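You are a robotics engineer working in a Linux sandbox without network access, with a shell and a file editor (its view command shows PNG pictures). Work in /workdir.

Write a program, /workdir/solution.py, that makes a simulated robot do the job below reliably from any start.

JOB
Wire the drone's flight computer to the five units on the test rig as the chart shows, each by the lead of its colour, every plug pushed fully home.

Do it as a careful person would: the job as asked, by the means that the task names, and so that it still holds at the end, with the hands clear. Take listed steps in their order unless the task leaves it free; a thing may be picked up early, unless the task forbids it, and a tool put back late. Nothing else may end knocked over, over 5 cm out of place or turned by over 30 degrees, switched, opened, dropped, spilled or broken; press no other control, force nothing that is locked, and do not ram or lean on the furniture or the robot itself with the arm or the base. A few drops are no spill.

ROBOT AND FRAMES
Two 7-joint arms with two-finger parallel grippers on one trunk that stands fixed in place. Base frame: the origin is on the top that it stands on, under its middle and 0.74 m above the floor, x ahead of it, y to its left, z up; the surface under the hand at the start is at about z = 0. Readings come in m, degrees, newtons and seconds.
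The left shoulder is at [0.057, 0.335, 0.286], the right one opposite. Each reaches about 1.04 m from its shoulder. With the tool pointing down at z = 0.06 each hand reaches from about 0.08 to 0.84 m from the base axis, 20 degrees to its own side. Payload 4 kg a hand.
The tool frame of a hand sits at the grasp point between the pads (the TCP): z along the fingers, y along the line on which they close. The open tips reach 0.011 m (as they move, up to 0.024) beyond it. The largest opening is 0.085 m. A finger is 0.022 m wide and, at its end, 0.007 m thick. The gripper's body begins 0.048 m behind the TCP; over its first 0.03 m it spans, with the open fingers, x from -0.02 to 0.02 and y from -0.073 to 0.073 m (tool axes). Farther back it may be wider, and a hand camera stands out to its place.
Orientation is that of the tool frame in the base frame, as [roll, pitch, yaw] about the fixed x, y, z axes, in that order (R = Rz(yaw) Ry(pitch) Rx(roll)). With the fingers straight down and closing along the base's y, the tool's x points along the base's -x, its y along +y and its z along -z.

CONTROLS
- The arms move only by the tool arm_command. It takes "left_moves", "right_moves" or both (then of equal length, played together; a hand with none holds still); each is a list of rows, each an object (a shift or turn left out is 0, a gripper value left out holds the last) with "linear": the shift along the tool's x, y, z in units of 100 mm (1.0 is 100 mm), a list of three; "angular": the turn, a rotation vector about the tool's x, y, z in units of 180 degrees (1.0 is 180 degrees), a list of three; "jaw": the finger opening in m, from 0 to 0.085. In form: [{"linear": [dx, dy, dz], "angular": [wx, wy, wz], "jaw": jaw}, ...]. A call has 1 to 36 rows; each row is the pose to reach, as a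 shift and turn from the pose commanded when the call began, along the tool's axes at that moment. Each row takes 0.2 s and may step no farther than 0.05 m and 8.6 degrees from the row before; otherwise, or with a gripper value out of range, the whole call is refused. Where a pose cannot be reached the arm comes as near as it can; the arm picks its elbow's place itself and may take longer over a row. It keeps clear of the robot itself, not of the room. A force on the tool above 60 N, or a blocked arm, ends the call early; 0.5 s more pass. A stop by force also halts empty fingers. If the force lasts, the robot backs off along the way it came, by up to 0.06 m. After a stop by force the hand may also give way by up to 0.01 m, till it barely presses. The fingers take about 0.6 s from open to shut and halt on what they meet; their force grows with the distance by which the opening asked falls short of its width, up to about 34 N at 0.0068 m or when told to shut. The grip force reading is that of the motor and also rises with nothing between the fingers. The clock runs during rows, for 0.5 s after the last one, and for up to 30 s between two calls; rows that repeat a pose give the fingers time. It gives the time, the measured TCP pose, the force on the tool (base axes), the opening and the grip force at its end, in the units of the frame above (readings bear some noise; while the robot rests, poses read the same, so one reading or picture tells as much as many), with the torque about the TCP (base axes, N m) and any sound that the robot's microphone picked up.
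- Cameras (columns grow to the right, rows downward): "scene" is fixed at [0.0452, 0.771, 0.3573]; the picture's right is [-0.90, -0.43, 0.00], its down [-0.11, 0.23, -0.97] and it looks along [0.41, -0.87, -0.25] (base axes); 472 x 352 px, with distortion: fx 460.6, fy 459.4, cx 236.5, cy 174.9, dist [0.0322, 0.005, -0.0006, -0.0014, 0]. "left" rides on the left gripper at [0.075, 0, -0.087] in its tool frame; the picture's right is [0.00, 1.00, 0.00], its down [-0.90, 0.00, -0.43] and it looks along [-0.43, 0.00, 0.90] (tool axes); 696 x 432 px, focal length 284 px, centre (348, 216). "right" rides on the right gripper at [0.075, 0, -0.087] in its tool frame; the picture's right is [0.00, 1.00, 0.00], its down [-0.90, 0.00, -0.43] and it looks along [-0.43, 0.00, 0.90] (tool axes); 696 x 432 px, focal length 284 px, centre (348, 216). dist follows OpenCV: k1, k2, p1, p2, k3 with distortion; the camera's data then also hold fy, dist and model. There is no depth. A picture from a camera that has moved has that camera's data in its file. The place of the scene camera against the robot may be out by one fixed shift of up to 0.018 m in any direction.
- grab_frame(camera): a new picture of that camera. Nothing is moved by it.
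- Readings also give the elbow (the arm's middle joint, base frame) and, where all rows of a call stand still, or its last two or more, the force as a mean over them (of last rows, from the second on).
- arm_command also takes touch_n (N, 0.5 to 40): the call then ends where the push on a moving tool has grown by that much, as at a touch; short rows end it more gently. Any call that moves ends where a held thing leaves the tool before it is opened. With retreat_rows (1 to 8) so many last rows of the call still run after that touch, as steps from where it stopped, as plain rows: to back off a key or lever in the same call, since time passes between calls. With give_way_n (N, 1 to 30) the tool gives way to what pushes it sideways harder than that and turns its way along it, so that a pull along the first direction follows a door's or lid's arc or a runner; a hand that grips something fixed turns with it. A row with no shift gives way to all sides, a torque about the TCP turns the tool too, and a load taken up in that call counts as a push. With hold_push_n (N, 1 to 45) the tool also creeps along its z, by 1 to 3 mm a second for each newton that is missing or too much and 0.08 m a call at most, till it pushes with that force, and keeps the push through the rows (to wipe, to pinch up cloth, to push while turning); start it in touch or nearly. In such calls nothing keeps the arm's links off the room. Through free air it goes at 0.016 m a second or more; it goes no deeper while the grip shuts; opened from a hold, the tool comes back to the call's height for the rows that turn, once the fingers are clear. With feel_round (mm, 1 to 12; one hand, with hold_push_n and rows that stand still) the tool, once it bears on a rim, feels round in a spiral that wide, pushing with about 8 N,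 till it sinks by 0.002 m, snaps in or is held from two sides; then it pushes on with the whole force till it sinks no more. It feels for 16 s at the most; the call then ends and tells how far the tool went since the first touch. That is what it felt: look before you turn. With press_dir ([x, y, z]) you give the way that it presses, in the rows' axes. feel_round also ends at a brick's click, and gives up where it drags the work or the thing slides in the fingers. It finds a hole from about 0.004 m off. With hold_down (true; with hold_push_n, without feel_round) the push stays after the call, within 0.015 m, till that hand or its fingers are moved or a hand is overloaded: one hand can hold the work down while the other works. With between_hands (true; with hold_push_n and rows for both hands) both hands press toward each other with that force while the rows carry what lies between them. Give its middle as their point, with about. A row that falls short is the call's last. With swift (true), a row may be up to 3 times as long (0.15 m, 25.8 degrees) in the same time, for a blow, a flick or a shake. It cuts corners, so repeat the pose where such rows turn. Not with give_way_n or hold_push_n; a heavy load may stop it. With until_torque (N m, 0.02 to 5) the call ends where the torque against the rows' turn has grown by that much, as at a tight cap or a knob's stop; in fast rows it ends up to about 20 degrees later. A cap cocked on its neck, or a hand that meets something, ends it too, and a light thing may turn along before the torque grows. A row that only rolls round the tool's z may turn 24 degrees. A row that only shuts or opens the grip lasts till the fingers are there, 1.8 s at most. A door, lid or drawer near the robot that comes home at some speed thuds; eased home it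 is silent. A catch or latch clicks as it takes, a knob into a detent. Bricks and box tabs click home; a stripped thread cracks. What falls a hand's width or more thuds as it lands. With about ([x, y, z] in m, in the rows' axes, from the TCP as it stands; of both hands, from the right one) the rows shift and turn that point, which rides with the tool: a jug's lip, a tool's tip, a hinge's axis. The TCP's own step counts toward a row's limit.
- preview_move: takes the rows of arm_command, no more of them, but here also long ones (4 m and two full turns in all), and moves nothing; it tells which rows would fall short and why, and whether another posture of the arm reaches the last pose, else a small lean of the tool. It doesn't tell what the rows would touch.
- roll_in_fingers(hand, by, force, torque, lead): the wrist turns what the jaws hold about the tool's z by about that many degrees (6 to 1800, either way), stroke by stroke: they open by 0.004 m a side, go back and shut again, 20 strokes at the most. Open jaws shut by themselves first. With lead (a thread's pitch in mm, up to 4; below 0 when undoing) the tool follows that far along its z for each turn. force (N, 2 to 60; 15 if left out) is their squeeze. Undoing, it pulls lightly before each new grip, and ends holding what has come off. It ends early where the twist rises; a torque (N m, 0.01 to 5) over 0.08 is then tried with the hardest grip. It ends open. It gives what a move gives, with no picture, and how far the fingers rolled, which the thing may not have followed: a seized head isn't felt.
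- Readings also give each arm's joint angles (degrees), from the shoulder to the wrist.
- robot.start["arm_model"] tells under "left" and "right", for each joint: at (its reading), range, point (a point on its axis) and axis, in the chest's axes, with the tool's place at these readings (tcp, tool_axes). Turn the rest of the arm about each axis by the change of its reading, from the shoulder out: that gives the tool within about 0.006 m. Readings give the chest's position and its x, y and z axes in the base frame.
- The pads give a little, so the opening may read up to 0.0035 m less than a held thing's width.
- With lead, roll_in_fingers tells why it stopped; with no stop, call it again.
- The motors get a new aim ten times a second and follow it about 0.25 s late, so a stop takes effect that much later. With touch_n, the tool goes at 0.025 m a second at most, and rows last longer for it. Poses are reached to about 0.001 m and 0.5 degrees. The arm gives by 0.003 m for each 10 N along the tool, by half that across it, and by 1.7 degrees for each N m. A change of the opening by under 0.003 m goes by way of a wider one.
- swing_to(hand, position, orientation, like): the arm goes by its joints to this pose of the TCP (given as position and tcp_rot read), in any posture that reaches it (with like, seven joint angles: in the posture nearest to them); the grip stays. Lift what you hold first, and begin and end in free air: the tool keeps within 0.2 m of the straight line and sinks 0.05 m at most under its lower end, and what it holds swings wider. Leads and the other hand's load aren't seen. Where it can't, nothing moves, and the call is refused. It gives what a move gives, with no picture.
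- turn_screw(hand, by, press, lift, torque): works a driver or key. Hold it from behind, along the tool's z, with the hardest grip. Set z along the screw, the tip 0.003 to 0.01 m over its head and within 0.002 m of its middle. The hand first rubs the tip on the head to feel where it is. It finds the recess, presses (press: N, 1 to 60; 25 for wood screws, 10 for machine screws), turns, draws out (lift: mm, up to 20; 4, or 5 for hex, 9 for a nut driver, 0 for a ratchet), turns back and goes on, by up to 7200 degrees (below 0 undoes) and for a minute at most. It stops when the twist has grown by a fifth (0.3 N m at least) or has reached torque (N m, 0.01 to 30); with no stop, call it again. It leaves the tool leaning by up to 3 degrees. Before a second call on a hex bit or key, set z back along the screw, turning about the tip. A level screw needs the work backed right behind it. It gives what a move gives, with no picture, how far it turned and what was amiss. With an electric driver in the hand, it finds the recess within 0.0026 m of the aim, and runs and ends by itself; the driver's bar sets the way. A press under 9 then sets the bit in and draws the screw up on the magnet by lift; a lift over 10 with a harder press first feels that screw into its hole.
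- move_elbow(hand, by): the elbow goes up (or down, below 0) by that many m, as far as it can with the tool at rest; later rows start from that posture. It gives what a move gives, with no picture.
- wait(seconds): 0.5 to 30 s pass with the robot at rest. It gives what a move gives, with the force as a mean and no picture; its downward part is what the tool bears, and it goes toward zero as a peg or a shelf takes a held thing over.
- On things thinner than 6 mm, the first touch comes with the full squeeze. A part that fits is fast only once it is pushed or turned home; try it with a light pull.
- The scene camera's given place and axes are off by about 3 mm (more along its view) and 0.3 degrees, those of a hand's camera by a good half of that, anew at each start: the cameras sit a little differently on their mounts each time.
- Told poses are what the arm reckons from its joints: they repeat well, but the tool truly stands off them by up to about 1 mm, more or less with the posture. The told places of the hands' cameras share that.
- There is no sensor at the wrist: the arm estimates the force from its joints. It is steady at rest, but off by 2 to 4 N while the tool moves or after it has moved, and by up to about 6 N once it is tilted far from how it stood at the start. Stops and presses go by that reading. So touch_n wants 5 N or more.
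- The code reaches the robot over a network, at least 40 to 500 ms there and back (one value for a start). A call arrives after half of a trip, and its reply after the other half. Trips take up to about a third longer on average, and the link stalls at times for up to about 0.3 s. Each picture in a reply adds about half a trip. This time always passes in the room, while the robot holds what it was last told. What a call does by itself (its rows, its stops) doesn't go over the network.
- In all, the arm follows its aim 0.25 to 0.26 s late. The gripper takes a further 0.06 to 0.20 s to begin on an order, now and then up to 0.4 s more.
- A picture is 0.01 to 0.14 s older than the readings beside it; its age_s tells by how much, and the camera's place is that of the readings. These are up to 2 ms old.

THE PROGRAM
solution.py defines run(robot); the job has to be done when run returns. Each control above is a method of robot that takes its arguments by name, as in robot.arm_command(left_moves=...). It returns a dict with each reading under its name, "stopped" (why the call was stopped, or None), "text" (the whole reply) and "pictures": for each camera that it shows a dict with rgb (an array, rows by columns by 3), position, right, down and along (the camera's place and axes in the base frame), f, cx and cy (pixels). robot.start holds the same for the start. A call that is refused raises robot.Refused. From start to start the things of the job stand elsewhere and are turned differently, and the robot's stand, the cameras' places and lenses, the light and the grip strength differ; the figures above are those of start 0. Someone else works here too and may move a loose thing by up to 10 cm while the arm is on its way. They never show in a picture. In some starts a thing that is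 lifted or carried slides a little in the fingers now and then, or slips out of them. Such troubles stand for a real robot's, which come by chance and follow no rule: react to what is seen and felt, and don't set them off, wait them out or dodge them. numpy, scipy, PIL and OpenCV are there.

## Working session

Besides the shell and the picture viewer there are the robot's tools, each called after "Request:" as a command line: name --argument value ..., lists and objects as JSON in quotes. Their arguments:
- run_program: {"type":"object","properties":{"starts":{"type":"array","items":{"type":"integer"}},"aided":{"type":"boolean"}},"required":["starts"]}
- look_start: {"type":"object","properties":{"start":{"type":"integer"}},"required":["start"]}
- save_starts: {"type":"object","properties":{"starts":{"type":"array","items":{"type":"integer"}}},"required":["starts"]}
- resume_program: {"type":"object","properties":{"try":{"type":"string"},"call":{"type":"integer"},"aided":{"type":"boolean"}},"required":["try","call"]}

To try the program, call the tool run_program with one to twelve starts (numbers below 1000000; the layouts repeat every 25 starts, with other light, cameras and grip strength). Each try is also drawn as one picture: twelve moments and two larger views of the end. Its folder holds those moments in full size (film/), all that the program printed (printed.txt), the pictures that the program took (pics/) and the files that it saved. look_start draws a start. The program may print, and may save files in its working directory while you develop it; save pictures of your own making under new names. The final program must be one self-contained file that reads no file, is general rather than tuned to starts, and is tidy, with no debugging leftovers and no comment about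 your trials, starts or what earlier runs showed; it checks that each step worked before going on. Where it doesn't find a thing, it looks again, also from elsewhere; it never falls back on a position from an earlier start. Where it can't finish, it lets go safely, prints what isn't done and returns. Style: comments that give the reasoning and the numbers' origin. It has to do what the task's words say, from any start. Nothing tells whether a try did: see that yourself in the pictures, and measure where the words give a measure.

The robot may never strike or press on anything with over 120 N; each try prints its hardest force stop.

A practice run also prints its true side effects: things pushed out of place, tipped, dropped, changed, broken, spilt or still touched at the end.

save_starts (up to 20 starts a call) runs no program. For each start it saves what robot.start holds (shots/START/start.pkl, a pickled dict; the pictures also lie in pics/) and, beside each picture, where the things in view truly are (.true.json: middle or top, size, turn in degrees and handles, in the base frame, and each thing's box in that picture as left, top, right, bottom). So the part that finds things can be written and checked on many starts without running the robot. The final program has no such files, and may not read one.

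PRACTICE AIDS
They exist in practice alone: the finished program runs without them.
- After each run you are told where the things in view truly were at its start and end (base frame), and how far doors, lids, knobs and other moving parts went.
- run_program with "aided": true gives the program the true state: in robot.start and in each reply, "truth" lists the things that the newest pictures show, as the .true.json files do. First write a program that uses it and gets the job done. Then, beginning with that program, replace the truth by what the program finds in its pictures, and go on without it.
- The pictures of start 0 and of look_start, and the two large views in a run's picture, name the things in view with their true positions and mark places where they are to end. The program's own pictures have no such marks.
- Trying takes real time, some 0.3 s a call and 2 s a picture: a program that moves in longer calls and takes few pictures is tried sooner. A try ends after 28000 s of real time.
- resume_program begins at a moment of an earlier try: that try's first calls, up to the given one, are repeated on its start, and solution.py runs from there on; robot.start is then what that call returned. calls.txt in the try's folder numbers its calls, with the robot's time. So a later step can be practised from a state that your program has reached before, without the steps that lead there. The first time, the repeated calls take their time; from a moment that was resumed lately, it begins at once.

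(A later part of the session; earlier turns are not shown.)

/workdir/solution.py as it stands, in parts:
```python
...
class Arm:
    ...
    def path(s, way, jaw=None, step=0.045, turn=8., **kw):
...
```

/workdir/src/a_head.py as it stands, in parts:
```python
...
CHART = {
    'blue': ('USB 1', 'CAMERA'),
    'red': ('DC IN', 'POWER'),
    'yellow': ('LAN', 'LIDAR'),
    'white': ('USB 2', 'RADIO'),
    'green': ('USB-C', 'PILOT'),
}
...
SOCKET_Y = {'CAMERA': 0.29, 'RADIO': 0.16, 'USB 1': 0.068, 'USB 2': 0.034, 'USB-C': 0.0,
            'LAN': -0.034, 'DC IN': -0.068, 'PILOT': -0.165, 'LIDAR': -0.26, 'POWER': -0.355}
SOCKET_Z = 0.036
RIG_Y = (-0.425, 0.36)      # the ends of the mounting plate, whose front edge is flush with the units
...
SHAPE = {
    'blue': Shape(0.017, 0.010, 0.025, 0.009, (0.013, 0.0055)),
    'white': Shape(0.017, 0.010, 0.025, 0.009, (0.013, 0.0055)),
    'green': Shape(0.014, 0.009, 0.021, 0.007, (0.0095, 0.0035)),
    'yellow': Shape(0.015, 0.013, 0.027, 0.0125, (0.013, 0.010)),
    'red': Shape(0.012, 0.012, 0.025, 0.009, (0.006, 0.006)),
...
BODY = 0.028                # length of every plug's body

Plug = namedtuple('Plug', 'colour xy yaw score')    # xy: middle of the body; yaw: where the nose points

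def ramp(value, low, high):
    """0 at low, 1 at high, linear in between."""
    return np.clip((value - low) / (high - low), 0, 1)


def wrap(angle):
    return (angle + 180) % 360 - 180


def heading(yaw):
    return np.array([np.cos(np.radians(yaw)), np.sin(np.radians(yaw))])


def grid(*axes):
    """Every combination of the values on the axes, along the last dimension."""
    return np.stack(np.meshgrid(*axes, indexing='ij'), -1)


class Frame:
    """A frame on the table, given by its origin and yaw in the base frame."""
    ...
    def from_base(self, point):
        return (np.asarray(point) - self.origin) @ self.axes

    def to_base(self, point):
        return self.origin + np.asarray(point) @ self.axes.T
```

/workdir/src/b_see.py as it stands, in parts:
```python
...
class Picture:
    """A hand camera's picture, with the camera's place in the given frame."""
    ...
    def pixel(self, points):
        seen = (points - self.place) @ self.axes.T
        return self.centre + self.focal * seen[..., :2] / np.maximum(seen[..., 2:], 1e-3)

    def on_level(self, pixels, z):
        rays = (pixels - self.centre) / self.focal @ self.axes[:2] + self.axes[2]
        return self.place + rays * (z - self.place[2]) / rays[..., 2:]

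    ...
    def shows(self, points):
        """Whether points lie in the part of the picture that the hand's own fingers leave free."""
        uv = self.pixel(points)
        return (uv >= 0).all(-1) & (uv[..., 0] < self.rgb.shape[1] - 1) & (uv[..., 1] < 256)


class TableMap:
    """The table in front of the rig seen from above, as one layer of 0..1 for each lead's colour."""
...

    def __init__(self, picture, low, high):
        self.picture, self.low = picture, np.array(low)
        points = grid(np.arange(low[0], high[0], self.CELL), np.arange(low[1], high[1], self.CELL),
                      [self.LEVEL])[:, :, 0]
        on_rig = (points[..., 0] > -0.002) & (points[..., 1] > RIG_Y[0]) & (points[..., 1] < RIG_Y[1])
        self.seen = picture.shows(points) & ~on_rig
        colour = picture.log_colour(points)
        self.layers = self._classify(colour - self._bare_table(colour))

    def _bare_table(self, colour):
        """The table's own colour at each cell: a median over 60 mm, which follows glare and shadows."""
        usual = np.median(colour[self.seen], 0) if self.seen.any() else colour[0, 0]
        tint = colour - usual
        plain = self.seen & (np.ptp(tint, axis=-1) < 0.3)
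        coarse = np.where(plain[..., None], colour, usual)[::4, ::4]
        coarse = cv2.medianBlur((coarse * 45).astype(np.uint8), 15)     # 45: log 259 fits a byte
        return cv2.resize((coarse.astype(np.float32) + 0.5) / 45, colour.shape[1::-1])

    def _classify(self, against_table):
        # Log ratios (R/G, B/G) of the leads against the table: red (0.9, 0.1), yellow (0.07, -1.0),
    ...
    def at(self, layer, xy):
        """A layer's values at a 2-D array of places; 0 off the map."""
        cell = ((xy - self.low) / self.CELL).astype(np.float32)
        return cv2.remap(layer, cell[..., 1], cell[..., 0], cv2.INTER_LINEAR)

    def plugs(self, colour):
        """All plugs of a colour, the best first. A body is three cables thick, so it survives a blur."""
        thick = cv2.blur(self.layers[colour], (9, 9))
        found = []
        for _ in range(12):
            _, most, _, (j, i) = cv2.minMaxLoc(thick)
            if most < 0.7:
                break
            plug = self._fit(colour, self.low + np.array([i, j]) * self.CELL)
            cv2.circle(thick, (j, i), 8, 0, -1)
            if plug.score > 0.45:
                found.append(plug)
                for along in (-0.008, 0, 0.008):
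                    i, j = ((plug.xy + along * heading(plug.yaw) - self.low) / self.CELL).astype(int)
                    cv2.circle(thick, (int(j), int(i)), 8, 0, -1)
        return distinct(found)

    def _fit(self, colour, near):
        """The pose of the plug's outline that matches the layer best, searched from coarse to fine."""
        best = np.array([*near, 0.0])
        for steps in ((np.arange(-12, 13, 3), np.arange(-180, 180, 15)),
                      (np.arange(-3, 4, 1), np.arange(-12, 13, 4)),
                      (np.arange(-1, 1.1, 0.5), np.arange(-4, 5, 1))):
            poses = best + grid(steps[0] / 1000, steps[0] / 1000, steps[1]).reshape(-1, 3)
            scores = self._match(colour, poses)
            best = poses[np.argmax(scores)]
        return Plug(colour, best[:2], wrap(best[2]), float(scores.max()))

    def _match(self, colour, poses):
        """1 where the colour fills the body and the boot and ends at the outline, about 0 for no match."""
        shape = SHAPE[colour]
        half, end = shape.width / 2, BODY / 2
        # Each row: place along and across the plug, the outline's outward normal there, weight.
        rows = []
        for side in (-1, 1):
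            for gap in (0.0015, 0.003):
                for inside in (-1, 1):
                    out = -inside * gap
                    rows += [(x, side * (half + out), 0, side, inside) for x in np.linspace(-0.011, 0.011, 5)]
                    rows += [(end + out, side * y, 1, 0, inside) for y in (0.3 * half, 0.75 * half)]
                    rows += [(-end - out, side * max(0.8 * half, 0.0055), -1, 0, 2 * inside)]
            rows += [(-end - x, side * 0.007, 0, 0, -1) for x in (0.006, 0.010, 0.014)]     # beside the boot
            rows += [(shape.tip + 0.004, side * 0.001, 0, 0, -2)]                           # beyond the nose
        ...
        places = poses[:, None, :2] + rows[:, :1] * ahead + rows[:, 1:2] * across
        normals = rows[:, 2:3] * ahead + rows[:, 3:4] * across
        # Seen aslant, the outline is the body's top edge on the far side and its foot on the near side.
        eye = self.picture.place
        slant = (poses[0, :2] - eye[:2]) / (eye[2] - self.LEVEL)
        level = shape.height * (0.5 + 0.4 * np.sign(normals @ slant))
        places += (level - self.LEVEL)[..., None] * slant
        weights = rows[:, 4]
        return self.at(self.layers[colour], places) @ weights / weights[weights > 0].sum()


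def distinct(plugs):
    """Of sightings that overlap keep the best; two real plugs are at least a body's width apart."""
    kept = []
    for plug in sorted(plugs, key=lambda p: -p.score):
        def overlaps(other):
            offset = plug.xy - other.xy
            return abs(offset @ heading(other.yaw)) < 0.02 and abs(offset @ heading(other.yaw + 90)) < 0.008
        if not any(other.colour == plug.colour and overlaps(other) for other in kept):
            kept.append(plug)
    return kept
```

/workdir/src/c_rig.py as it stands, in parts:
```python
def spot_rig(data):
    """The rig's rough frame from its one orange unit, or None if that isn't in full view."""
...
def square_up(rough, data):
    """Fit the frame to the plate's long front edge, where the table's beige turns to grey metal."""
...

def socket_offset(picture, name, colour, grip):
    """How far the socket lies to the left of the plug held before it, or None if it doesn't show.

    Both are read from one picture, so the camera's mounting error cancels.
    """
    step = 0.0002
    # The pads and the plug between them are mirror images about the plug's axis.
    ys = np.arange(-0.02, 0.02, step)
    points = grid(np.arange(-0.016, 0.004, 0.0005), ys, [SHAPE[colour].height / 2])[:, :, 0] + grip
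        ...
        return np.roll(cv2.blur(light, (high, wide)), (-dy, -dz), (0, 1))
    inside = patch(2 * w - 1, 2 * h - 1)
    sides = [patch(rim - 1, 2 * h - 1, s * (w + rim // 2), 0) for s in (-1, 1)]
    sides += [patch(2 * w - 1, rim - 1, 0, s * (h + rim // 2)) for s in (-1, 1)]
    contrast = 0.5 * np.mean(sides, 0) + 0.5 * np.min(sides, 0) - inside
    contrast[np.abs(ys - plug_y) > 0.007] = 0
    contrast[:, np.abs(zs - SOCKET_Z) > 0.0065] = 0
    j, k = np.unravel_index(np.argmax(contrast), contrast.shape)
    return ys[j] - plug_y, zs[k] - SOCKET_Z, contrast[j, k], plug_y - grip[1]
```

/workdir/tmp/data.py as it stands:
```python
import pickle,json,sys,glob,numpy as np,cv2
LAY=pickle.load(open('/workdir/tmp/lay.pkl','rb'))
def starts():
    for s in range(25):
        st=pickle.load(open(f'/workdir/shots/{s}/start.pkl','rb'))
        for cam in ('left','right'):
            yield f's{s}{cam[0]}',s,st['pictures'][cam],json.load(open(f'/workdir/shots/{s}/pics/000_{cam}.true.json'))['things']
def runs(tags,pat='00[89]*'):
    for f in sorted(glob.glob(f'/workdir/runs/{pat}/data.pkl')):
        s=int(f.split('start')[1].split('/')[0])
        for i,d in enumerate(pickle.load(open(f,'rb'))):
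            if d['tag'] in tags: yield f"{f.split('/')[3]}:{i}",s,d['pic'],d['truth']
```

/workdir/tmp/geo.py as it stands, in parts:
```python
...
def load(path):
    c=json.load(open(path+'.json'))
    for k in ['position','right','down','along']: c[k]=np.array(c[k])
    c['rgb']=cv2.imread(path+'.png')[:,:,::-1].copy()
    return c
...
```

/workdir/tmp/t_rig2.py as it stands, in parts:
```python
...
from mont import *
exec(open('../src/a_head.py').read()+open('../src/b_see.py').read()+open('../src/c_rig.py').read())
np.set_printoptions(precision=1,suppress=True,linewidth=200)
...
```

```bash
cd /workdir/src; python3 - <<'E'
s=open('a_head.py').read()
s=s.replace("""    'blue': ('USB 1', 'CAMERA'),
    'red': ('DC IN', 'POWER'),
    'yellow': ('LAN', 'LIDAR'),
""","""    'red': ('DC IN', 'POWER'),
    'yellow': ('LAN', 'LIDAR'),
    'blue': ('USB 1', 'CAMERA'),
""")
s=s.replace("Plug = namedtuple('Plug', 'colour xy yaw score')    # xy: middle of the body; yaw: where the nose points",
"# xy: middle of the body; yaw: where the nose points; on_edge: it lies on a narrow side\nPlug = namedtuple('Plug', 'colour xy yaw score on_edge', defaults=(1.0, False))")
open('a_head.py','w').write(s)
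s=open('b_see.py').read()
s=s.replace("(uv[..., 1] < 256)","(uv[..., 1] < 234)")
s=s.replace("""    def __init__(self, picture, low, high):
        self.picture, self.low = picture, np.array(low)""","""    def __init__(self, picture, low, high, seated=()):
        self.picture, self.low = picture, np.array(low)""")
s=s.replace("""        self.layers = self._classify(colour - self._bare_table(colour))
""","""        self.layers = self._classify(colour - self._bare_table(colour))
        self.clutter = np.max(list(self.layers.values()), 0)
        self.loose = np.ones_like(self.clutter)         # 0 where a seated plug hides the table
        for socket in seated:
            corners = self._on_map(grid([0.0, -0.034], SOCKET_Y[socket] + np.array([-0.01, 0.01]), [0.03, 0.043]))
            cells = ((corners.reshape(-1, 2) - self.low) / self.CELL).astype(np.int32)
            cv2.fillConvexPoly(self.loose, cv2.convexHull(cells[:, ::-1].copy()), 0)

    def _on_map(self, points):
        \"\"\"Where raised points appear on the map.\"\"\"
        return self.picture.on_level(self.picture.pixel(points), self.LEVEL)[..., :2]
""")
s=s.replace("thick = cv2.blur(self.layers[colour], (9, 9))","layer = self.layers[colour] * self.loose\n        thick = cv2.blur(layer, (9, 9))")
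s=s.replace("plug = self._fit(colour, self.low + np.array([i, j]) * self.CELL)\n","""near = self.low + np.array([i, j]) * self.CELL
            plug = self._fit(layer, colour, near, False)
            if plug.score < 0.85 and SHAPE[colour].width - SHAPE[colour].height > 0.003:
                plug = max(plug, self._fit(layer, colour, near, True), key=lambda p: p.score)
""")
s=s.replace("def _fit(self, colour, near):","def _fit(self, layer, colour, near, on_edge):")
s=s.replace("""        best = np.array([*near, 0.0])
""","""        shape = SHAPE[colour]
        if on_edge:
            shape = shape._replace(width=shape.height, height=shape.width)
        best = np.array([*near, 0.0])
""")
s=s.replace("scores = self._match(colour, poses)","scores = self._match(layer, shape, poses)")
s=s.replace("float(scores.max()))","float(scores.max()) - 0.08 * on_edge, on_edge)")
s=s.replace("def _match(self, colour, poses):","def _match(self, layer, shape, poses):").replace("""        shape = SHAPE[colour]
        half, end""","        half, end")
s=s.replace("return self.at(self.layers[colour], places) @ weights","return self.at(layer, places) @ weights")
s=s.replace("""

def distinct(plugs):""","""
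    def holds(self, socket, colour):
        \"\"\"Whether a plug of the colour sits in the socket; None if the map doesn't cover the place.\"\"\"
        top = SOCKET_Z + SHAPE[colour].height / 2
        places = self._on_map(grid(np.linspace(-0.026, -0.016, 6), SOCKET_Y[socket] + np.linspace(-0.003, 0.003, 3), [top]))
        if self.at(self.seen.astype(np.float32), places[:, :, 0]).min() < 0.5:
            return None
        return bool(self.at(self.layers[colour], places[:, :, 0]).mean() > 0.4)


def distinct(plugs):""")
open('b_see.py','w').write(s)
s=open('c_rig.py').read()
s=s.replace("def socket_offset(picture, name, colour, grip):","def socket_offset(picture, colour, grip):")
s=s.replace("    return ys[j] - plug_y, zs[k] - SOCKET_Z, contrast[j, k], plug_y - grip[1]\n","    note('socket', *(1000 * np.array([ys[j] - plug_y, zs[k] - SOCKET_Z, plug_y - grip[1]])).round(1), round(float(contrast[j, k]), 2))\n    return ys[j] - plug_y if contrast[j, k] > 0.3 else None\n")
open('c_rig.py','w').write(s)
E
cat > d_arm.py <<'E'

# ---------------------------------------------------------------------------------- moving
# A pose is [x, y, z, yaw, lean] of the TCP. At yaw 0 the fingers close along y and the camera
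# rides behind them; with a lean above 0 they point ahead as well as down.

FINGERS_DOWN = np.diag([-1.0, 1.0, -1.0])
WRIST = 0.31                # from the TCP to the wrist's middle, by the arm's model
REACH = (0.262, 0.715)      # shoulder to wrist: the elbow's range gives 0.243 to 0.735
TIP = 0.024                 # the shut fingertips lie this far beyond the TCP


def tool_axes(yaw, lean):
    return Rotation.from_euler('yz', [-lean, yaw], degrees=True).as_matrix() @ FINGERS_DOWN


class Arm:
    def __init__(self, body, side):
        self.body, self.side = body, side
        self.sign = 1 if side == 'left' else -1
        self.shoulder = np.array([0.057, 0.335 * self.sign, 0.286])
        self.aim = None     # commanded position and axes in the base frame; rows count from it

    def read(self, reply):
        self.measured = (np.array(reply[self.side + '_position']),
                         Rotation.from_euler('xyz', reply[self.side + '_tcp_rot'], degrees=True).as_matrix())
        self.opening = reply[self.side + '_gripper_width']
        self.joints = reply[self.side + '_joint angles']

    def _as_pose(self, position, axes):
        axes = self.body.frame.axes.T @ axes
        yaw = np.degrees(np.arctan2(-axes[0, 1], axes[1, 1]))
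        lean = np.degrees(np.arctan2(axes[:2, 2] @ heading(yaw), -axes[2, 2]))
        return np.array([*self.body.frame.from_base(position), yaw, lean])

    @property
    def pose(self):
        return self._as_pose(*self.measured)

    @property
    def aimed(self):
        return self._as_pose(*self.aim)

    def in_base(self, pose):
        frame = self.body.frame
        return frame.to_base(pose[:3]), frame.axes @ tool_axes(*pose[3:])

    def reaches(self, pose):
        position, axes = self.in_base(pose)
        wrist = position - WRIST * axes[:, 2] - self.shoulder
        # With the elbow out, the last joint meets its stop once the hand is turned inward by about
        # 30 degrees from the arm's own direction. Outward there is plenty of room.
        inward = self.sign * (np.degrees(np.arctan2(wrist[1], wrist[0])) - pose[3])
        return REACH[0] < np.linalg.norm(wrist) < REACH[1] and inward < 27 and abs(pose[3]) < 172

    def steps(self, poses, step):
        """The way through the poses, cut into rows of allowed size (0.05 m and 8.6 degrees at most)."""
        way, last = [], self.aimed
        for pose in np.array(poses, float):
            change = pose - last
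            count = int(max(1, np.ceil(np.linalg.norm(change[:3]) / step), np.ceil(np.linalg.norm(change[3:]) / 7)))
            way += [last + change * (k + 1) / count for k in range(count)]
            last = pose
        return way

    def row(self, pose, jaw):
        position, axes = self.in_base(pose)
        row = {'linear': (10 * (position - self.aim[0]) @ self.aim[1]).tolist(),
               'angular': (Rotation.from_matrix(self.aim[1].T @ axes).as_rotvec() / np.pi).tolist()}
        return row if jaw is None else {**row, 'jaw': float(jaw)}

    def move(self, *poses, jaw=None, **options):
        return self.body.move({self: poses}, {self: jaw}, **options)

    def corrected(self, pose):
        """The aim that should bring the hand to a pose nearby, given what it now misses its aim by."""
        return self.aimed + np.array(pose) - self.pose

    def grip(self, jaw):
        return self.move(self.aimed, jaw=jaw)

    def snapshot(self):
        return self.body.robot.grab_frame(camera=self.side)['pictures'][self.side]

    def picture(self):
        return Picture(self.snapshot(), self.body.frame)


class Body:
    """Both arms, and what the robot has reported since the log was last cleared."""

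    def __init__(self, robot):
        self.robot, self.frame, self.log = robot, Frame(), ''
        self.arms = self.left, self.right = Arm(self, 'left'), Arm(self, 'right')
        for arm in self.arms:
            arm.read(robot.start)
            arm.aim = arm.measured

    def other(self, arm):
        return self.right if arm is self.left else self.left

    def _take(self, reply):
        self.log += reply['text']
        for arm in self.arms:
            arm.read(reply)
            # After a stop, or a pose out of reach, the robot counts from where the hand really is.
            if np.linalg.norm(arm.aim[0] - arm.measured[0]) > 0.006 or (
                    reply['stopped'] and f'{arm.side} hand' in reply['stopped']):
                arm.aim = arm.measured

    def move(self, ways, jaws, step=0.045, **options):
        """Take the arms through their poses together. False if the move was stopped."""
        ways = {arm: arm.steps(poses, step) for arm, poses in ways.items()}
        length = max(map(len, ways.values()))
        for first in range(0, length, 36):
            moves = {}
            for arm, way in ways.items():
                part = [way[min(k, len(way) - 1)] for k in range(first, min(first + 36, length))]
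                moves[arm.side + '_moves'] = [arm.row(pose, jaws.get(arm)) for pose in part]
                arm.aim = arm.in_base(part[-1])
            reply = self.robot.arm_command(**moves, **options)
            self._take(reply)
            if reply['stopped']:
                for arm in ways:
                    if 'now the measured one' in reply['text']:
                        arm.aim = arm.measured
                return False
        return True

    def straighten(self, arm, pose):
        """Swing back to the usual elbow-out posture, which the reach rule assumes, if the arm has left it."""
        _, lift, roll, _, _, _, last = arm.joints
        if lift > 12 and -115 < roll < -30 and last > 0:
            return
        position, axes = arm.in_base(pose)
        try:
            reply = self.robot.swing_to(hand=arm.side, position=position.tolist(),
                                        orientation=Rotation.from_matrix(axes).as_euler('xyz', degrees=True).tolist(),
                                        like=[-40, 35, -65, 95, 30, 75, 140])
        except self.robot.Refused:
            return
        self._take(reply)
        arm.aim = arm.measured
        note('swung', arm.side, arm.joints)

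E
cat > e_plan.py <<'E'

# ---------------------------------------------------------------------------------- planning

SPAN = 0.35         # plugs farther apart than this pull on each other: the cable is 0.38 long
STAND_OFF = 0.010   # gap between nose and socket at the last look; the rig's place is known to 0.003
HOVER = 0.075       # the hand looks at a plug from this far up its axis, where the fingers don't hide it

# turn: the tool's yaw against the plug's (the shutting pads square up to 20 degrees; 180 is from the
# front); back: how far behind the body's middle the pads' middle lies
Grasp = namedtuple('Grasp', 'arm turn lean back')
Move = namedtuple('Move', 'plug grasp socket spot height')     # to a socket, or else to a spot (a Plug)


def reverse(grasp):
    return 180 if abs(grasp.turn) > 90 else 0


def opening(plug, turn, play=0.005):
    """The jaw that clears a plug lying askew by turn, with some play on either side."""
    shape = SHAPE[plug.colour]
    skew = np.radians(abs(wrap(2 * turn)) / 2)
    return (shape.height if plug.on_edge else shape.width) + BODY * np.sin(skew) + 2 * play


def grasp_pose(plug, grasp, gap=0.0015):
    """The pose at which the pads flank the plug and their lowest corner is gap above the table."""
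    yaw, lean = wrap(plug.yaw + grasp.turn), np.radians(grasp.lean)
    xy = plug.xy - grasp.back * heading(plug.yaw) - 0.021 * np.sin(lean) * heading(yaw)
    return np.array([*xy, gap + TIP * np.cos(lean) + 0.011 * abs(np.sin(lean)), yaw, grasp.lean])


def hover_pose(pose):
    return pose - np.r_[HOVER * tool_axes(*pose[3:])[:, 2], 0, 0]


def socket_pose(socket, colour, back, above):
    """The pose with the nose just before the socket; above is the TCP's height over the plug's axis."""
    return np.array([-STAND_OFF - SHAPE[colour].tip - back, SOCKET_Y[socket], SOCKET_Z + above, 0, 0])


def socket_xy(socket):
    """Where the middle of a seated plug's body is."""
    return np.array([-0.016, SOCKET_Y[socket]])


def has_room(pose, jaw, seated):
    """Whether the gripper can come down to a pose without meeting the rig or a seated plug."""
    # The fingers' outline as (half width, outer half span, place along the tool): pad, linkage, knuckle.
    outline = np.array([(0.011, jaw / 2 + 0.007, TIP), (0.011, jaw / 2 + 0.013, -0.013), (0.0135, jaw / 2 + 0.032, -0.024),
                        (0.0135, jaw / 2 + 0.039, -0.041), (0.0135, 0.067, -0.068), (0.0195, jaw / 2 + 0.012, -0.018)])
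    points = (outline[:, None] * grid([-1, 1], [-1, -0.6, 0.6, 1], [1]).reshape(-1, 3)).reshape(-1, 3)
    camera = grid([0.055, 0.095], [-0.025, 0.025], [-0.065]).reshape(-1, 3)
    x, y, z = (pose[:3] + np.vstack([points, camera]) @ tool_axes(*pose[3:]).T).T
    # The boxes are up to 0.065 high; the dome, the camera bar and the aerial stand a little back on them.
    beside = (y > RIG_Y[0]) & (y < RIG_Y[1])
    hits = beside & (((x > -0.003) & (z < 0.069)) | ((x > 0.003) & (z < 0.097)) | ((x > 0.04) & (z < 0.14)))
    for socket in seated:
        hits |= (x > -0.044) & (np.abs(y - SOCKET_Y[socket]) < 0.011) & (z < 0.046)
    return not hits.any()


def footprint(xy, yaw, along, across):
    """A patch of places about each pose, as an array (poses, places, 2)."""
    patch = grid(along, across).reshape(-1, 2)
    ahead = heading(np.atleast_1d(yaw)).T[:, None]
    return np.atleast_2d(xy)[:, None] + patch[:, :1] * ahead + patch[:, 1:] * ahead[..., ::-1] * [-1, 1]


class Planner:
    """Chooses the next move from one survey."""

    def __init__(self, arms, maps, plugs, seated):
        self.arms, self.maps, self.plugs, self.seated = arms, maps, plugs, seated

    def loose(self, colour):
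        return [plug for plug in self.plugs if plug.colour == colour]

    def empty(self, colour):
        return [socket for socket in CHART[colour] if socket not in self.seated]

    def partner(self, plug):
        """The lead's other plug if that is loose too."""
        return next((other for other in self.loose(plug.colour) if other is not plug), None)

    def far_end(self, plug):
        """Where the lead's other end is, loose or seated."""
        ends = [socket_xy(socket) for socket in CHART[plug.colour] if socket in self.seated]
        partner = self.partner(plug)
        return ends[0] if ends else (partner or plug).xy

    def in_the_way(self, plug, xy):
        """Other leads' loose plugs that the cable would sweep or come to lie on if the plug went to xy."""
        # A cable leaves its plug straight back and has turned away after 0.15 at most.
        corners = np.float32([plug.xy, plug.xy - 0.15 * heading(plug.yaw), xy + [0.015, 0], xy - [0.12, 0]])
        hull = cv2.convexHull(corners)
        return [other for other in self.plugs if other.colour != plug.colour
                and cv2.pointPolygonTest(hull, tuple(map(float, other.xy)), True) > -0.028]

    def upsets_partner(self, plug, xy):
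        """Passing over the loose other end twists the cable a full turn, which can roll that plug over."""
        partner = self.partner(plug)
        if partner is None:
            return False
        before, after = plug.xy[1] - partner.xy[1], xy[1] - partner.xy[1]
        return before * after < 0 or abs(after) < 0.03

    def is_safe(self, colour, xy, margin):
        """Whether places are clear of the loops that will be laid before this colour's turn."""
        safe = np.ones(np.shape(xy)[:-1], bool)
        for earlier in list(CHART)[:list(CHART).index(colour)]:
            if self.empty(earlier):
                low, high = sorted(SOCKET_Y[socket] for socket in CHART[earlier])
                safe &= (xy[..., 1] < low - margin) | (xy[..., 1] > high + margin) | (xy[..., 0] < -0.18 - margin)
        return safe

    def grasps(self, plug, plain=False):
        """The grasps within reach and clear of the rig, simplest first. A plain one can go on to a socket."""
        turns = (0, -10, 10, -20, 20) if plain else (0, -10, 10, -20, 20, 180, 160, -160)
        leans = (0,) if plain else (0, -12, 12, -24, 24)
        options = [Grasp(arm, turn, lean, back) for arm in self.arms for turn in turns for lean in leans
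                   for back in (0.002, 0.007)]
        options.sort(key=lambda g: abs(wrap(2 * g.turn)) / 2 + reverse(g) / 4 + abs(g.lean) + 1000 * g.back)
        return [grasp for grasp in options if self.fits(plug, grasp)]

    def fits(self, plug, grasp):
        pose = grasp_pose(plug, grasp)
        return (grasp.arm.reaches(pose) and grasp.arm.reaches(hover_pose(pose))
                and has_room(pose, opening(plug, grasp.turn), self.seated))

    def serves(self, arm, socket, colour):
        return arm.reaches(socket_pose(socket, colour, -STAND_OFF, 0.04))

    def to_socket(self, plug, socket):
        """The move straight into the socket, if one arm can make it without dragging the other plug."""
        xy = socket_xy(socket)
        if plug.on_edge or np.linalg.norm(xy - [0.03, 0] - self.far_end(plug)) > SPAN + 0.04:
            return None
        grasps = [g for g in self.grasps(plug, plain=True) if self.serves(g.arm, socket, plug.colour)]
        if not grasps:
            return None
        # Of equally simple grasps take that of the nearer arm.
        middle = (plug.xy[1] + xy[1]) / 2
        grasp = min(grasps, key=lambda g: abs(g.turn) + 1000 * g.back
                    + 30 * abs(g.arm.body.frame.from_base(g.arm.shoulder)[1] - middle))
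        return Move(plug, grasp, socket, None, self.height(plug, xy))

    def height(self, plug, xy):
        """Carry low, unless the cable has to be lifted over loose plugs."""
        return 0.2 if self.in_the_way(plug, xy) else 0.095

    def to_spot(self, plug, cost_of, socket=None):
        """The cheapest move to a clear spot, from which a plain grasp can take the plug on (to the socket)."""
        poses = grid(np.arange(-0.2, -0.045, 0.015), np.arange(-0.54, 0.5, 0.007), [0, -20, 20, -40, 40]).reshape(-1, 3)
        costs = cost_of(poses[:, :2]) + 0.001 * np.abs(poses[:, 2])
        costs[np.linalg.norm(poses[:, :2] - self.far_end(plug), axis=1) > SPAN] = np.inf
        poses, costs = poses[np.isfinite(costs)], costs[np.isfinite(costs)]
        if not len(poses):
            return None
        costs += self.untidiness(plug, poses)
        grasps = self.grasps(plug)
        best, best_cost = None, 5.0
        for k in np.argsort(costs):
            if costs[k] >= best_cost or not grasps:
                break
            spot = Plug(plug.colour, poses[k, :2], poses[k, 2])
            cost = costs[k] + 0.15 * len(self.in_the_way(plug, spot.xy)) + 0.15 * self.upsets_partner(plug, spot.xy)
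            if cost >= best_cost or not any(self.fits(spot, Grasp(arm, 0, 0, 0.002)) for arm in self.arms
                                            if socket is None or self.serves(arm, socket, plug.colour)):
                continue
            for grasp in grasps:
                swing = wrap(spot.yaw + reverse(grasp)) - wrap(plug.yaw + grasp.turn)
                if abs(swing) < 180 and self.fits(spot, grasp._replace(turn=reverse(grasp))):
                    best, best_cost = Move(plug, grasp, None, spot, self.height(plug, spot.xy)), cost
                    break
        return best and (best_cost, best)

    def untidiness(self, plug, poses):
        """What it costs that cables or plugs lie where the plug and the fingers beside it would come down."""
        places = footprint(poses[:, :2], poses[:, 2], np.arange(-0.028, 0.029, 0.004), np.arange(-0.024, 0.025, 0.004))
        own = cv2.convexHull(np.float32(footprint(plug.xy, plug.yaw, [-0.07, 0.03], [-0.014, 0.014])[0]))
        clutter, seen = 0, 0
        for table in self.maps:
            layer = cv2.dilate(table.clutter, np.ones((5, 5)))
            cv2.fillConvexPoly(layer, ((own - table.low) / table.CELL).astype(np.int32)[..., ::-1].copy(), 0)
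            clutter = np.maximum(clutter, table.at(layer, places))
            seen = np.maximum(seen, table.at(table.seen.astype(np.float32), places))
        cost = 0.4 * ramp((clutter > 0.45).sum(1), 0, 8) + 0.005 * (clutter > 0.45).sum(1) + (seen.min(1) < 0.5)
        for other in self.plugs:
            if other is not plug:
                cost += 2 * ramp(np.linalg.norm(poses[:, :2] - other.xy, axis=1), 0.052, 0.04)
        return cost

    def aside(self, colour):
        """A move that gets a lead out of the way of those before it."""
        # Best of all is a socket of its own close by.
        for plug, socket in self.pairs(colour):
            xy = socket_xy(socket)
            if abs(xy[1] - plug.xy[1]) < 0.12 and not self.in_the_way(plug, xy) and not self.upsets_partner(plug, xy):
                move = self.to_socket(plug, socket)
                if move:
                    return move
        options = []
        for plug in self.loose(colour):
            if self.is_safe(colour, plug.xy, 0.03):
                continue
            # Leave room for the other plug if that has to come along.
            partner = self.partner(plug)
            follows = partner is not None and not self.is_safe(colour, partner.xy, 0.03)
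            beside = np.array([0, 0.055 * np.sign(partner.xy[1] - plug.xy[1]) if follows else 0])

            def cost_of(xy):
                safe = self.is_safe(colour, xy, 0.04) & self.is_safe(colour, xy + beside, 0.04)
                return np.where(safe, np.abs(xy[:, 1] - plug.xy[1]) + 1.5 * np.abs(xy[:, 0] + 0.075), np.inf)
            options.append(self.to_spot(plug, cost_of))
        options = [option for option in options if option]
        return min(options, key=lambda option: option[0])[1] if options else None

    def nearer(self, plug, socket):
        """A move to a spot on the way to the socket, where the plug lies well for the next grasp."""
        partner = self.partner(plug)
        goal = SOCKET_Y[socket]
        if partner is None or abs(partner.xy[1] - goal) < SPAN:
            goal = np.clip(goal, plug.xy[1] - 0.03, plug.xy[1] + 0.03)      # it only needs laying straight

        def cost_of(xy):
            return np.abs(xy[:, 1] - goal) + 0.5 * np.abs(xy[:, 0] + 0.075)
        option = self.to_spot(plug, cost_of, socket) or self.to_spot(plug, cost_of)
        return option and option[1]

    def pairs(self, colour):
        """(plug, socket) for a lead, the least disturbing first."""
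        def cost(pair):
            plug, socket = pair
            xy = socket_xy(socket)
            partner = self.partner(plug)
            others = [SOCKET_Y[s] for s in self.empty(colour) if s != socket]
            crossed = partner is not None and (plug.xy[1] - partner.xy[1]) * (xy[1] - others[0]) < 0
            return (0.3 * len(self.blockers(plug, xy)) + self.upsets_partner(plug, xy) + 0.2 * crossed
                    + 0.5 * abs(xy[1] - plug.xy[1]))
        return sorted(((plug, socket) for plug in self.loose(colour) for socket in self.empty(colour)), key=cost)

    def blockers(self, plug, xy):
        return [other for other in self.in_the_way(plug, xy) if not self.is_safe(other.colour, other.xy, 0.03)]

    def next_move(self, colour):
        pairs = self.pairs(colour)
        if not pairs:
            return None
        plug, socket = pairs[0]
        for blocker in self.blockers(plug, socket_xy(socket)):
            move = self.aside(blocker.colour)
            if move:
                return move
        for other_plug, other_socket in pairs:
            xy = socket_xy(other_socket)
            if other_plug is plug and other_socket == socket or not (
                    self.blockers(other_plug, xy) or self.upsets_partner(other_plug, xy)):
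                move = self.to_socket(other_plug, other_socket)
                if move:
                    return move
        # Too far for the cable: the lead walks over, the front plug first and then the other after it.
        partner = self.partner(plug)
        gap = partner and abs(plug.xy[1] - partner.xy[1])
        if partner and abs(partner.xy[1] - SOCKET_Y[socket]) > SPAN and gap > 0.15:
            return self.follow(partner, plug) or self.nearer(plug, socket)
        return self.nearer(plug, socket)

    def follow(self, plug, leader):
        """A move that brings the rear plug up behind the front one."""
        goal = leader.xy[1] + 0.06 * np.sign(plug.xy[1] - leader.xy[1])
        option = self.to_spot(plug, lambda xy: np.abs(xy[:, 1] - goal) + 0.5 * np.abs(xy[:, 0] + 0.075))
        return option and option[1]

E
cat > f_job.py <<'E'

# ---------------------------------------------------------------------------------- the job

LOOKOUT = {'left': [-0.01, 0.17, 0.26, 0, -20], 'right': [-0.01, -0.23, 0.26, 0, -20]}   # camera looks straight down


class Job:
    def __init__(self, robot):
        self.body = Body(robot)
        self.seated = set()

    def rest_pose(self, arm):
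        """Up and out to the arm's own side, where it leaves the whole rig to the other arm."""
        return np.array([*self.body.frame.from_base([0.33, 0.53 * arm.sign, 0.33]), 25 * arm.sign, 0])

    def rise(self, arm):
        """A pose straight above the hand, clear of the rig (0.135 high)."""
        pose = arm.aimed
        pose[2] = max(pose[2], 0.17)
        return pose

    def find_rig(self):
        body, arm = self.body, self.body.right
        for hand in body.arms:
            body.straighten(hand, self.rest_pose(hand))
        rough = spot_rig(body.robot.start['pictures']['right']) or spot_rig(body.robot.start['pictures']['left'])
        for x, y in ((0.35, -0.2), (0.35, -0.4), (0.35, 0.0), (0.5, -0.2)):
            if rough is None:
                body.move({arm: [[x, y, 0.38, 0, 0]], body.left: [self.rest_pose(body.left)]}, {arm: 0.085})
                rough = spot_rig(arm.snapshot())
        for _ in range(3):
            if rough is None:
                return False
            # From straight above, between the open fingers, the orange unit shows its top alone.
            body.frame = rough
            body.move({arm: [[-0.04, SOCKET_Y['PILOT'], 0.26, 0, -20]], body.left: [self.rest_pose(body.left)]}, {arm: 0.085})
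            data = arm.snapshot()
            closer = spot_rig(data)
            if closer is not None and np.linalg.norm(closer.origin - rough.origin) < 0.02:
                body.frame = square_up(closer, data)
                return True
            rough = closer
        return False

    def survey(self):
        """Look over the table with both hands; returns the maps and the loose plugs."""
        body = self.body
        body.move({arm: [self.rise(arm), LOOKOUT[arm.side]] for arm in body.arms}, {})
        maps = []
        for arm, (low, high) in ((body.left, (-0.09, 0.56)), (body.right, (-0.6, 0.03))):
            maps.append(TableMap(arm.picture(), (-0.28, low), (0.03, high), self.seated))
        for colour, sockets in CHART.items():
            for socket in self.seated & set(sockets):
                if not maps[SOCKET_Y[socket] < -0.03].holds(socket, colour):
                    note('not seen in', socket)
                    self.seated.remove(socket)
        plugs = []
        for colour, sockets in CHART.items():
            wanted = len(set(sockets) - self.seated)
            if wanted:
                plugs += distinct([plug for table in maps for plug in table.plugs(colour)])[:wanted]
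        return maps, plugs

    def pick(self, move):
        """Look closely, come down round the plug and grip it. Returns the TCP's height over its axis, or None."""
        body, plug, grasp = self.body, move.plug, move.grasp
        arm, other = grasp.arm, body.other(grasp.arm)
        hover = hover_pose(grasp_pose(plug, grasp))
        body.move({arm: [np.r_[hover[:2], 0.17, hover[3:]], hover], other: [self.rest_pose(other)]},
                  {arm: opening(plug, grasp.turn)})
        table = TableMap(arm.picture(), plug.xy - 0.09, plug.xy + 0.09, self.seated)
        close = [p for p in table.plugs(plug.colour) if np.linalg.norm(p.xy - plug.xy) < 0.012]
        if not close or abs(wrap(close[0].yaw - plug.yaw)) > 20:
            note('moved?', close)
            return None
        plug = close[0]
        note('close', plug)
        jaw = opening(plug, grasp.turn)
        across = np.arange(SHAPE[plug.colour].width / 2 + 0.003, jaw / 2 + 0.008, 0.001)
        pose = grasp_pose(plug, grasp)
        under = table.at(table.clutter, footprint(plug.xy - grasp.back * heading(plug.yaw), pose[3],
                                                  np.arange(-0.012, 0.0121, 0.001), np.r_[-across, across]))
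        crowded = (under > 0.5).sum() > 15
        if crowded:
            note('crowded', (under > 0.5).sum())
            pose = grasp_pose(plug, grasp, gap=0.0045)
        pose = arm.corrected(pose)
        arm.move(pose + [0, 0, 0.02, 0, 0], jaw=jaw)
        if not arm.move(pose, step=0.005, touch_n=10) and arm.pose[2] > pose[2] + 0.002:
            note('landed on something', arm.pose - pose)
            return None
        arm.grip(0.0)
        note('grip', arm.opening)
        mark('shut', arm)
        if abs(arm.opening - opening(plug, 0, 0)) > 0.0015:
            arm.grip(jaw)
            return None
        return arm.pose - grasp_pose(plug, grasp)

    def carry(self, arm, goal, height):
        """Lift, cross behind the seated plugs and come down to just above the goal. False if the plug was lost."""
        start, held = arm.aimed, arm.opening
        up = start + [0, 0, 0.03, 0, 0]
        way = [up]
        for share in (0.15, 0.85):
            pose = start + share * (goal - start)
            pose[0], pose[2] = min(pose[0], -0.07), height
            way.append(pose)
        arm.move(*way, goal + [-0.005, 0, 0.03, 0, 0], step=0.03)
        return arm.opening > held - 0.003

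    def lay_down(self, move, extra):
        grasp = move.grasp._replace(turn=reverse(move.grasp))
        arm = grasp.arm
        pose = grasp_pose(move.spot, grasp) + [0, 0, max(extra[2], 0) + 0.0005, 0, 0]
        if self.carry(arm, pose, move.height):
            arm.move(pose + [0, 0, 0.008, 0, 0], step=0.03)
            arm.move(pose, step=0.004, touch_n=10)
            mark('laid', arm)
        arm.grip(opening(move.plug, 0, 0.004))

    def plug_in(self, move, extra):
        arm, colour = move.grasp.arm, move.plug.colour
        shape = SHAPE[colour]
        above = grasp_pose(move.plug, move.grasp)[2] + extra[2] - shape.height / 2
        pose = socket_pose(move.socket, colour, move.grasp.back, above)
        if not self.carry(arm, pose, move.height):
            note('lost')
            return False
        arm.move(pose, step=0.02)
        offset = socket_offset(arm.picture(), colour, arm.pose[:3] - [0, 0, above])
        if offset is not None:
            pose[1] = arm.pose[1] + offset
        for dy, dz in ((0, 0), (0, 0.002), (0, -0.002), (0.0015, 0), (-0.0015, 0), (0, 0.004), (0, -0.004)):
            target = pose + [0.004, dy, dz, 0, 0]
            for _ in range(3):
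                arm.move(arm.corrected(target), step=0.02)
                if np.abs(arm.pose - target)[1:3].max() < 0.0005:
                    break
            self.body.log = ''
            mark('push', arm)
            arm.move(arm.aimed + [STAND_OFF + shape.depth + 0.008, 0, 0, 0, 0], step=0.0015, touch_n=20)
            depth = arm.pose[0] - pose[0] - STAND_OFF
            note('push', dy, dz, round(depth * 1000, 1), 'snap' in self.body.log, ((arm.pose - target)[1:3] * 1000).round(1))
            if 'snap' in self.body.log:
                self.seated.add(move.socket)
                arm.grip(shape.width + 0.005)
                arm.move(arm.aimed + [-0.004, 0, 0.04, 0, 0])
                return True
            arm.move(np.r_[target[0], arm.aimed[1:]], step=0.02)
        spot = Plug(colour, np.array([-0.08, pose[1]]), 0)
        self.lay_down(move._replace(spot=spot), extra)
        return False

    def work(self):
        if not self.find_rig():
            return
        note('rig', self.body.frame.origin, self.body.frame.axes[1, 0] * 57.3)
        for _ in range(30):
            maps, plugs = self.survey()
            for arm in self.body.arms:
                self.body.straighten(arm, LOOKOUT[arm.side])
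            planner = Planner(self.body.arms, maps, plugs, self.seated)
            move = next(filter(None, map(planner.next_move, CHART)), None)
            mark('plan', (plugs, move))
            if move is None:
                return
            extra = self.pick(move)
            if extra is None:
                continue
            if move.socket:
                self.plug_in(move, extra)
            else:
                self.lay_down(move, extra)


def run(robot):
    job = Job(robot)
    job.work()
    body = job.body
    body.move({arm: [job.rise(arm), job.rest_pose(arm)] for arm in body.arms}, {})
    for colour, sockets in CHART.items():
        for socket in sockets:
            if socket not in job.seated:
                print(f'Not done: the {colour} lead is not plugged into {socket}.')
E
cat > z_dev.py <<'E'

import pickle, traceback, time
REC=[]; LINES=[]; STATE={}
def fmt(a):
    if isinstance(a,Plug): return f"{a.colour[0]}({a.xy[0]*1e3:.0f},{a.xy[1]*1e3:.0f},{a.yaw:.0f}{'E' if a.on_edge else ''}|{a.score*100:.0f})"
    if isinstance(a,np.ndarray): return np.array2string(a,precision=4,suppress_small=True)
    if isinstance(a,(list,tuple)): return '['+' '.join(map(fmt,a))+']'
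    if isinstance(a,(float,np.floating)): return f'{a:.4g}'
    return str(a)
def note(*a): LINES.append('    '+' '.join(map(fmt,a)))
def mark(tag,a):
    if tag=='plan':
        plugs,m=a; STATE['n']=STATE.get('n',-1)+1
        REC.append(dict(tag='plan',plugs=[tuple(p) for p in plugs],pics=STATE['pics'][-2:],frame=(STATE['job'].body.frame.origin,STATE['job'].body.frame.axes),seated=set(STATE['job'].seated),move=m and (tuple(m.plug),m.socket,m.spot and tuple(m.spot)),call=STATE['calls']))
        LINES.append(f"#{STATE['n']} t={STATE.get('clock',0):.0f} c{STATE['calls']} "+(f"{fmt(m.plug)} -> {m.socket or fmt(m.spot)} {m.grasp.arm.side[0]}{fmt(tuple(m.grasp[1:]))} h{m.height}" if m else 'none')+'   | '+' '.join(map(fmt,plugs)))
    elif STATE.get('aided'):
        r=STATE['robot'].grab_frame(camera=a.side); F=a.body.frame; p=a.pose
        REC.append(dict(tag=tag,pic=r['pictures'][a.side],pose=p,truth=r['truth'],w=a.opening,frame=(F.origin,F.axes)))
        tip=p[:3]+0.02*tool_axes(*p[3:])[:,2]
        for t in r['truth']:
            d=F.from_base(t['centre'])-tip
            if 'plug' in t['name'] and np.linalg.norm(d)<0.015: note(tag,'true',np.r_[d[:2]@heading(p[3]),d[:2]@heading(p[3]+90),d[2]]*1e3//0.1/10,'tilt',t['tilt'],'yaw',round(wrap(2*(t['yaw']+90-p[3]))/2))
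class Spy:
    def __init__(s,r): s._r=r
    def __getattr__(s,n):
        f=getattr(s._r,n)
        if n in('start','Refused'): return f
        def g(**k):
            r=f(**k); STATE['calls']+=1
            if n=='grab_frame': STATE['pics'].append(r['pictures'][k['camera']])
            STATE['clock']=r.get('clock',STATE.get('clock',0))
            if n!='grab_frame':
                ex=[l[:150] for l in r['text'].split('\n') if l and not l.startswith(('left_','right_','chest','clock','left joints','right joints','stops so','heard: snap')) and not ('touch_n' in k and 'touch' in l)]
                if ex: note('!',f"c{STATE['calls']}",*ex)
            return r
        return g
def run_dev(robot):
    STATE.update(calls=0,pics=[],aided='truth' in robot.start); STATE['robot']=robot=Spy(robot)
    init=Job.__init__
    def spy_init(s,r): init(s,r); STATE['job']=s
    Job.__init__=spy_init
    try: run_real(robot)
    except Exception: LINES.append(traceback.format_exc()); print('CRASH')
    open('log.txt','w').write('\n'.join(LINES)+'\n'); pickle.dump(REC,open('rec.pkl','wb'))
    print('cycles',STATE.get('n'),'t',STATE.get('clock'))
run_real=run; run=run_dev
E
cat > ../build.sh <<'E'
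#!/bin/bash
cd /workdir/src; cat a_head.py b_see.py c_rig.py d_arm.py e_plan.py f_job.py z_dev.py > ../solution.py; python3 -c "import sys; sys.path.insert(0,'..'); import solution"
E
chmod +x ../build.sh; ../build.sh; cd ../tmp; cat > t_plan.py <<'E'
import sys,time; sys.path.insert(0,'..')
from solution import *
from data import LAY
import pickle
class FakeMap:
    CELL=0.001; low=np.array([-0.28,-0.6]); clutter=np.zeros((310,1160),np.float32); seen=np.ones((310,1160),bool); at=TableMap.at
st=pickle.load(open('../shots/0/start.pkl','rb'))
class R: start=st
for s in map(int,sys.argv[1:]) if sys.argv[1:] else range(25):
    fx,yc,P=LAY[s]; b=Body(R); b.frame=Frame(fx,yc)
    plugs=[Plug(c,np.array(p[:2])-[fx,yc],y) for c,p,y in P]; seated=set(); out=[]; t0=time.time()
    if len(plugs)<10: continue
    for k in range(30):
        pl=Planner(b.arms,[FakeMap()],plugs,seated); m=next(filter(None,map(pl.next_move,CHART)),None)
        if not m: break
        plugs=[p for p in plugs if p is not m.plug]
        g=m.grasp; x=(f"{g.arm.side[0].upper()}"+(f"t{g.turn}" if g.turn else '')+(f"l{g.lean}" if g.lean else '')+('^' if m.height>0.1 else ''))
        if m.socket: seated.add(m.socket); out.append(f"{m.socket.replace(' ','')[:4]}{x}")
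        else: plugs.append(m.spot); out.append(f"{m.plug.colour[0]}({m.spot.xy[0]*100:.0f},{m.spot.xy[1]*100:.0f}){x}")
    print(s,len(out),len(seated),f'{time.time()-t0:.0f}s',' '.join(out))
E
python3 t_plan.py
```

```text
0 20 10 1s y(-9,-2)L DCINR w(-8,-46)R POWER w(-8,-30)R LIDAR LANR USB1L g(-8,39)L g(-8,34)L CAMEL w(-8,-36)R w(-8,-2)R w(-8,-8)R RADIL USB2R g(-8,5)L g(-8,11)L PILOR USB-L
1 16 10 1s LANR DCINR w(-8,-46)Rt-10 w(-8,-40)Rl-12 POWER y(-8,-4)Ll12 LIDAR USB1L g(-9,34)L CAMEL w(-8,-11)R w(-8,-18)R RADIR USB2R USB-L PILOL
2 18 10 1s DCINR w(-8,-46)R w(-8,-40)R POWER LIDAR LANL USB1L g(-8,39)Ll-12 g(-8,34)Ll-12 CAMEL w(-8,-11)R w(-8,-18)R RADIL USB2R g(-8,5)L g(-8,11)L PILOR USB-L
3 17 10 1s DCINRt10 w(-8,-46)R w(-8,-40)R POWER LIDAR LANR USB1L g(-8,39)L CAMEL w(-8,-11)R w(-8,-18)R RADIL USB2R g(-8,5)L g(-8,11)L PILOR USB-L
4 15 10 1s DCINR POWER LANR w(-8,-36)R w(-8,-30)R LIDAR USB1L g(-6,34)L CAMEL w(-8,-1)R w(-8,-8)R RADIL USB2R USB-L PILOL
5 15 10 0s DCINR w(-8,-46)R w(-8,-40)R POWER LIDAR LANL USB1L g(-8,34)L CAMEL w(-8,-11)R w(-8,-18)R RADIL USB2R USB-L PILOL
6 18 10 1s DCINR w(-8,-46)R w(-8,-40)R POWER LIDAR LANL^ USB1L g(-8,39)L g(-8,34)L CAMEL w(-8,-11)R w(-8,-18)R RADIL USB2L g(-8,5)L g(-8,11)L PILOL USB-L
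7 13 8 1s LANR y(-8,-2)L^ DCINR w(-8,-46)R w(-8,-40)R POWER LIDAR USB1L CAMEL w(-8,-11)R w(-8,-18)R RADIL USB2R
8 19 10 1s y(-5,-2)L DCINR w(-8,-46)Rl-12 w(-8,-40)Rl-12 POWER LIDAR LANR USB1L g(-8,39)L g(-8,34)L CAMEL w(-8,-11)R w(-8,-18)R RADIL USB2R g(-8,5)L g(-8,11)L PILOR USB-L
9 18 9 5s LANR y(-8,-2)L w(-8,-46)R w(-8,-40)R POWER LIDAR USB1L g(-8,39)Ll-12 g(-8,34)L CAMEL w(-8,-11)R w(-8,-18)R RADIL USB2R^ g(-8,5)L g(-8,11)L PILOR^ USB-L
10 18 10 1s LANR DCINR w(-8,-46)Rl-12 w(-8,-40)Rl-12 POWER LIDAR USB1L g(-8,39)L g(-8,34)L CAMEL w(-8,-11)R w(-8,-18)R RADIL USB2R g(-8,5)L g(-8,11)L PILOR USB-L
11 16 10 1s DCINR w(-8,-46)R w(-8,-40)R POWER LIDAR LANL USB1L g(-12,34)L b(-8,25)R CAMEL w(-8,-11)R w(-8,-18)R RADIL USB2R USB-L PILOL
12 15 10 0s DCINR w(-8,-46)R w(-8,-40)R POWER LIDAR LANR USB1L g(-9,34)R CAMEL w(-8,-11)R w(-8,-18)R RADIR USB2R USB-L PILOR
14 18 10 1s DCINR w(-8,-46)R w(-8,-40)R POWER LIDAR LANR USB1L g(-8,39)L g(-8,34)L CAMEL w(-8,-11)R w(-8,-18)R RADIR USB2R g(-8,5)L g(-8,11)L PILOR USB-R
15 17 10 1s DCINR w(-8,-46)R w(-8,-40)R POWER LIDAR LANL USB1L g(-8,40)Ll-12 CAMEL w(-8,-11)R w(-8,-18)R RADIL USB2R g(-8,6)Lt10 g(-8,12)L PILOR USB-L
16 18 10 1s w(-8,-46)R r(-8,-33)Rl-12 POWER LANR y(-8,-2)L DCINR^ w(-8,-30)R LIDAR USB1R g(-5,34)L CAMEL w(-6,-36)R w(-8,-2)R w(-8,-8)R RADIR USB2R USB-L PILOR
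17 15 10 0s DCINR w(-8,-46)R w(-8,-40)R POWER LIDAR LANR USB1L g(-11,34)Rl12 CAMEL w(-8,-11)R w(-8,-18)R RADIR USB2R USB-R PILOL
18 19 10 1s y(-8,-2)L^ DCINR w(-8,-46)R w(-8,-40)R POWER LIDAR LANR USB1L g(-8,39)L g(-8,34)L CAMEL w(-8,-11)R w(-8,-18)R RADIL USB2R g(-8,5)L g(-8,11)L PILOR USB-L
19 19 10 1s LANR y(-8,-2)L DCINR w(-8,-46)Rl-12 w(-8,-40)Rl-12 POWER LIDAR USB1L g(-8,39)L g(-8,34)L CAMEL w(-8,-11)R w(-8,-18)R RADIL USB2R g(-8,5)L g(-8,11)L PILOR USB-L
20 17 10 1s r(-9,-15)L LANR y(-8,-2)L^ DCINR w(-8,-46)R POWER w(-8,-30)R LIDAR CAMEL USB1Lt-20 w(-8,-36)R w(-8,-2)R w(-8,-8)R RADIL USB2R USB-L PILOL
21 18 10 1s DCINR w(-8,-46)R w(-8,-40)R POWER LIDAR LANL USB1L g(-8,39)L g(-8,34)L CAMEL w(-8,-11)R w(-8,-18)R RADIL USB2R g(-8,5)L g(-8,11)L PILOR USB-L
22 16 10 1s DCINR w(-8,-46)R POWER LANL w(-8,-30)L LIDAR USB1L g(-6,38)L CAMEL w(-8,-36)R w(-8,-2)L w(-8,-8)R RADIL USB2L USB-Lt10 PILOL
23 18 10 1s DCINR w(-8,-46)R w(-8,-40)R POWER LIDAR LANR USB1L g(-8,39)Ll-12 g(-8,34)L CAMEL w(-8,-11)R w(-8,-18)R RADIL USB2R g(-8,5)L g(-8,11)L PILOR USB-L
24 18 10 1s y(-12,-2)L DCINR w(-8,-46)R w(-8,-40)R POWER LIDAR LANR USB1R g(-8,39)L CAMELt10 w(-8,-11)R w(-8,-18)R RADIR USB2R g(-8,5)L g(-8,11)L PILOR USB-R
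```

```bash
cd /workdir/tmp; cat > dbg.py <<'E'
import sys,time; sys.path.insert(0,'..')
from solution import *
from data import LAY
import pickle
st=pickle.load(open('../shots/0/start.pkl','rb'))
class R: start=st
for s in range(25):
    fx,yc,P=LAY[s]; b=Body(R); b.frame=Frame(fx,yc)
    plugs=[Plug(c,np.array(p[:2])-[fx,yc],y) for c,p,y in P]
    pl=Planner(b.arms,[],plugs,set())
    for p in plugs:
        if not pl.grasps(p,True): print(s,fx,yc,fmt(p),[(g.arm.side[0],)+tuple(g[1:]) for g in pl.grasps(p)[:3]])
E
python3 dbg.py
```

```text
7 0.45 -0.01 g(-23,330,37|100) [('l', -10, 12, 0.007), ('r', -10, 12, 0.007), ('l', 0, 24, 0.007)]
```

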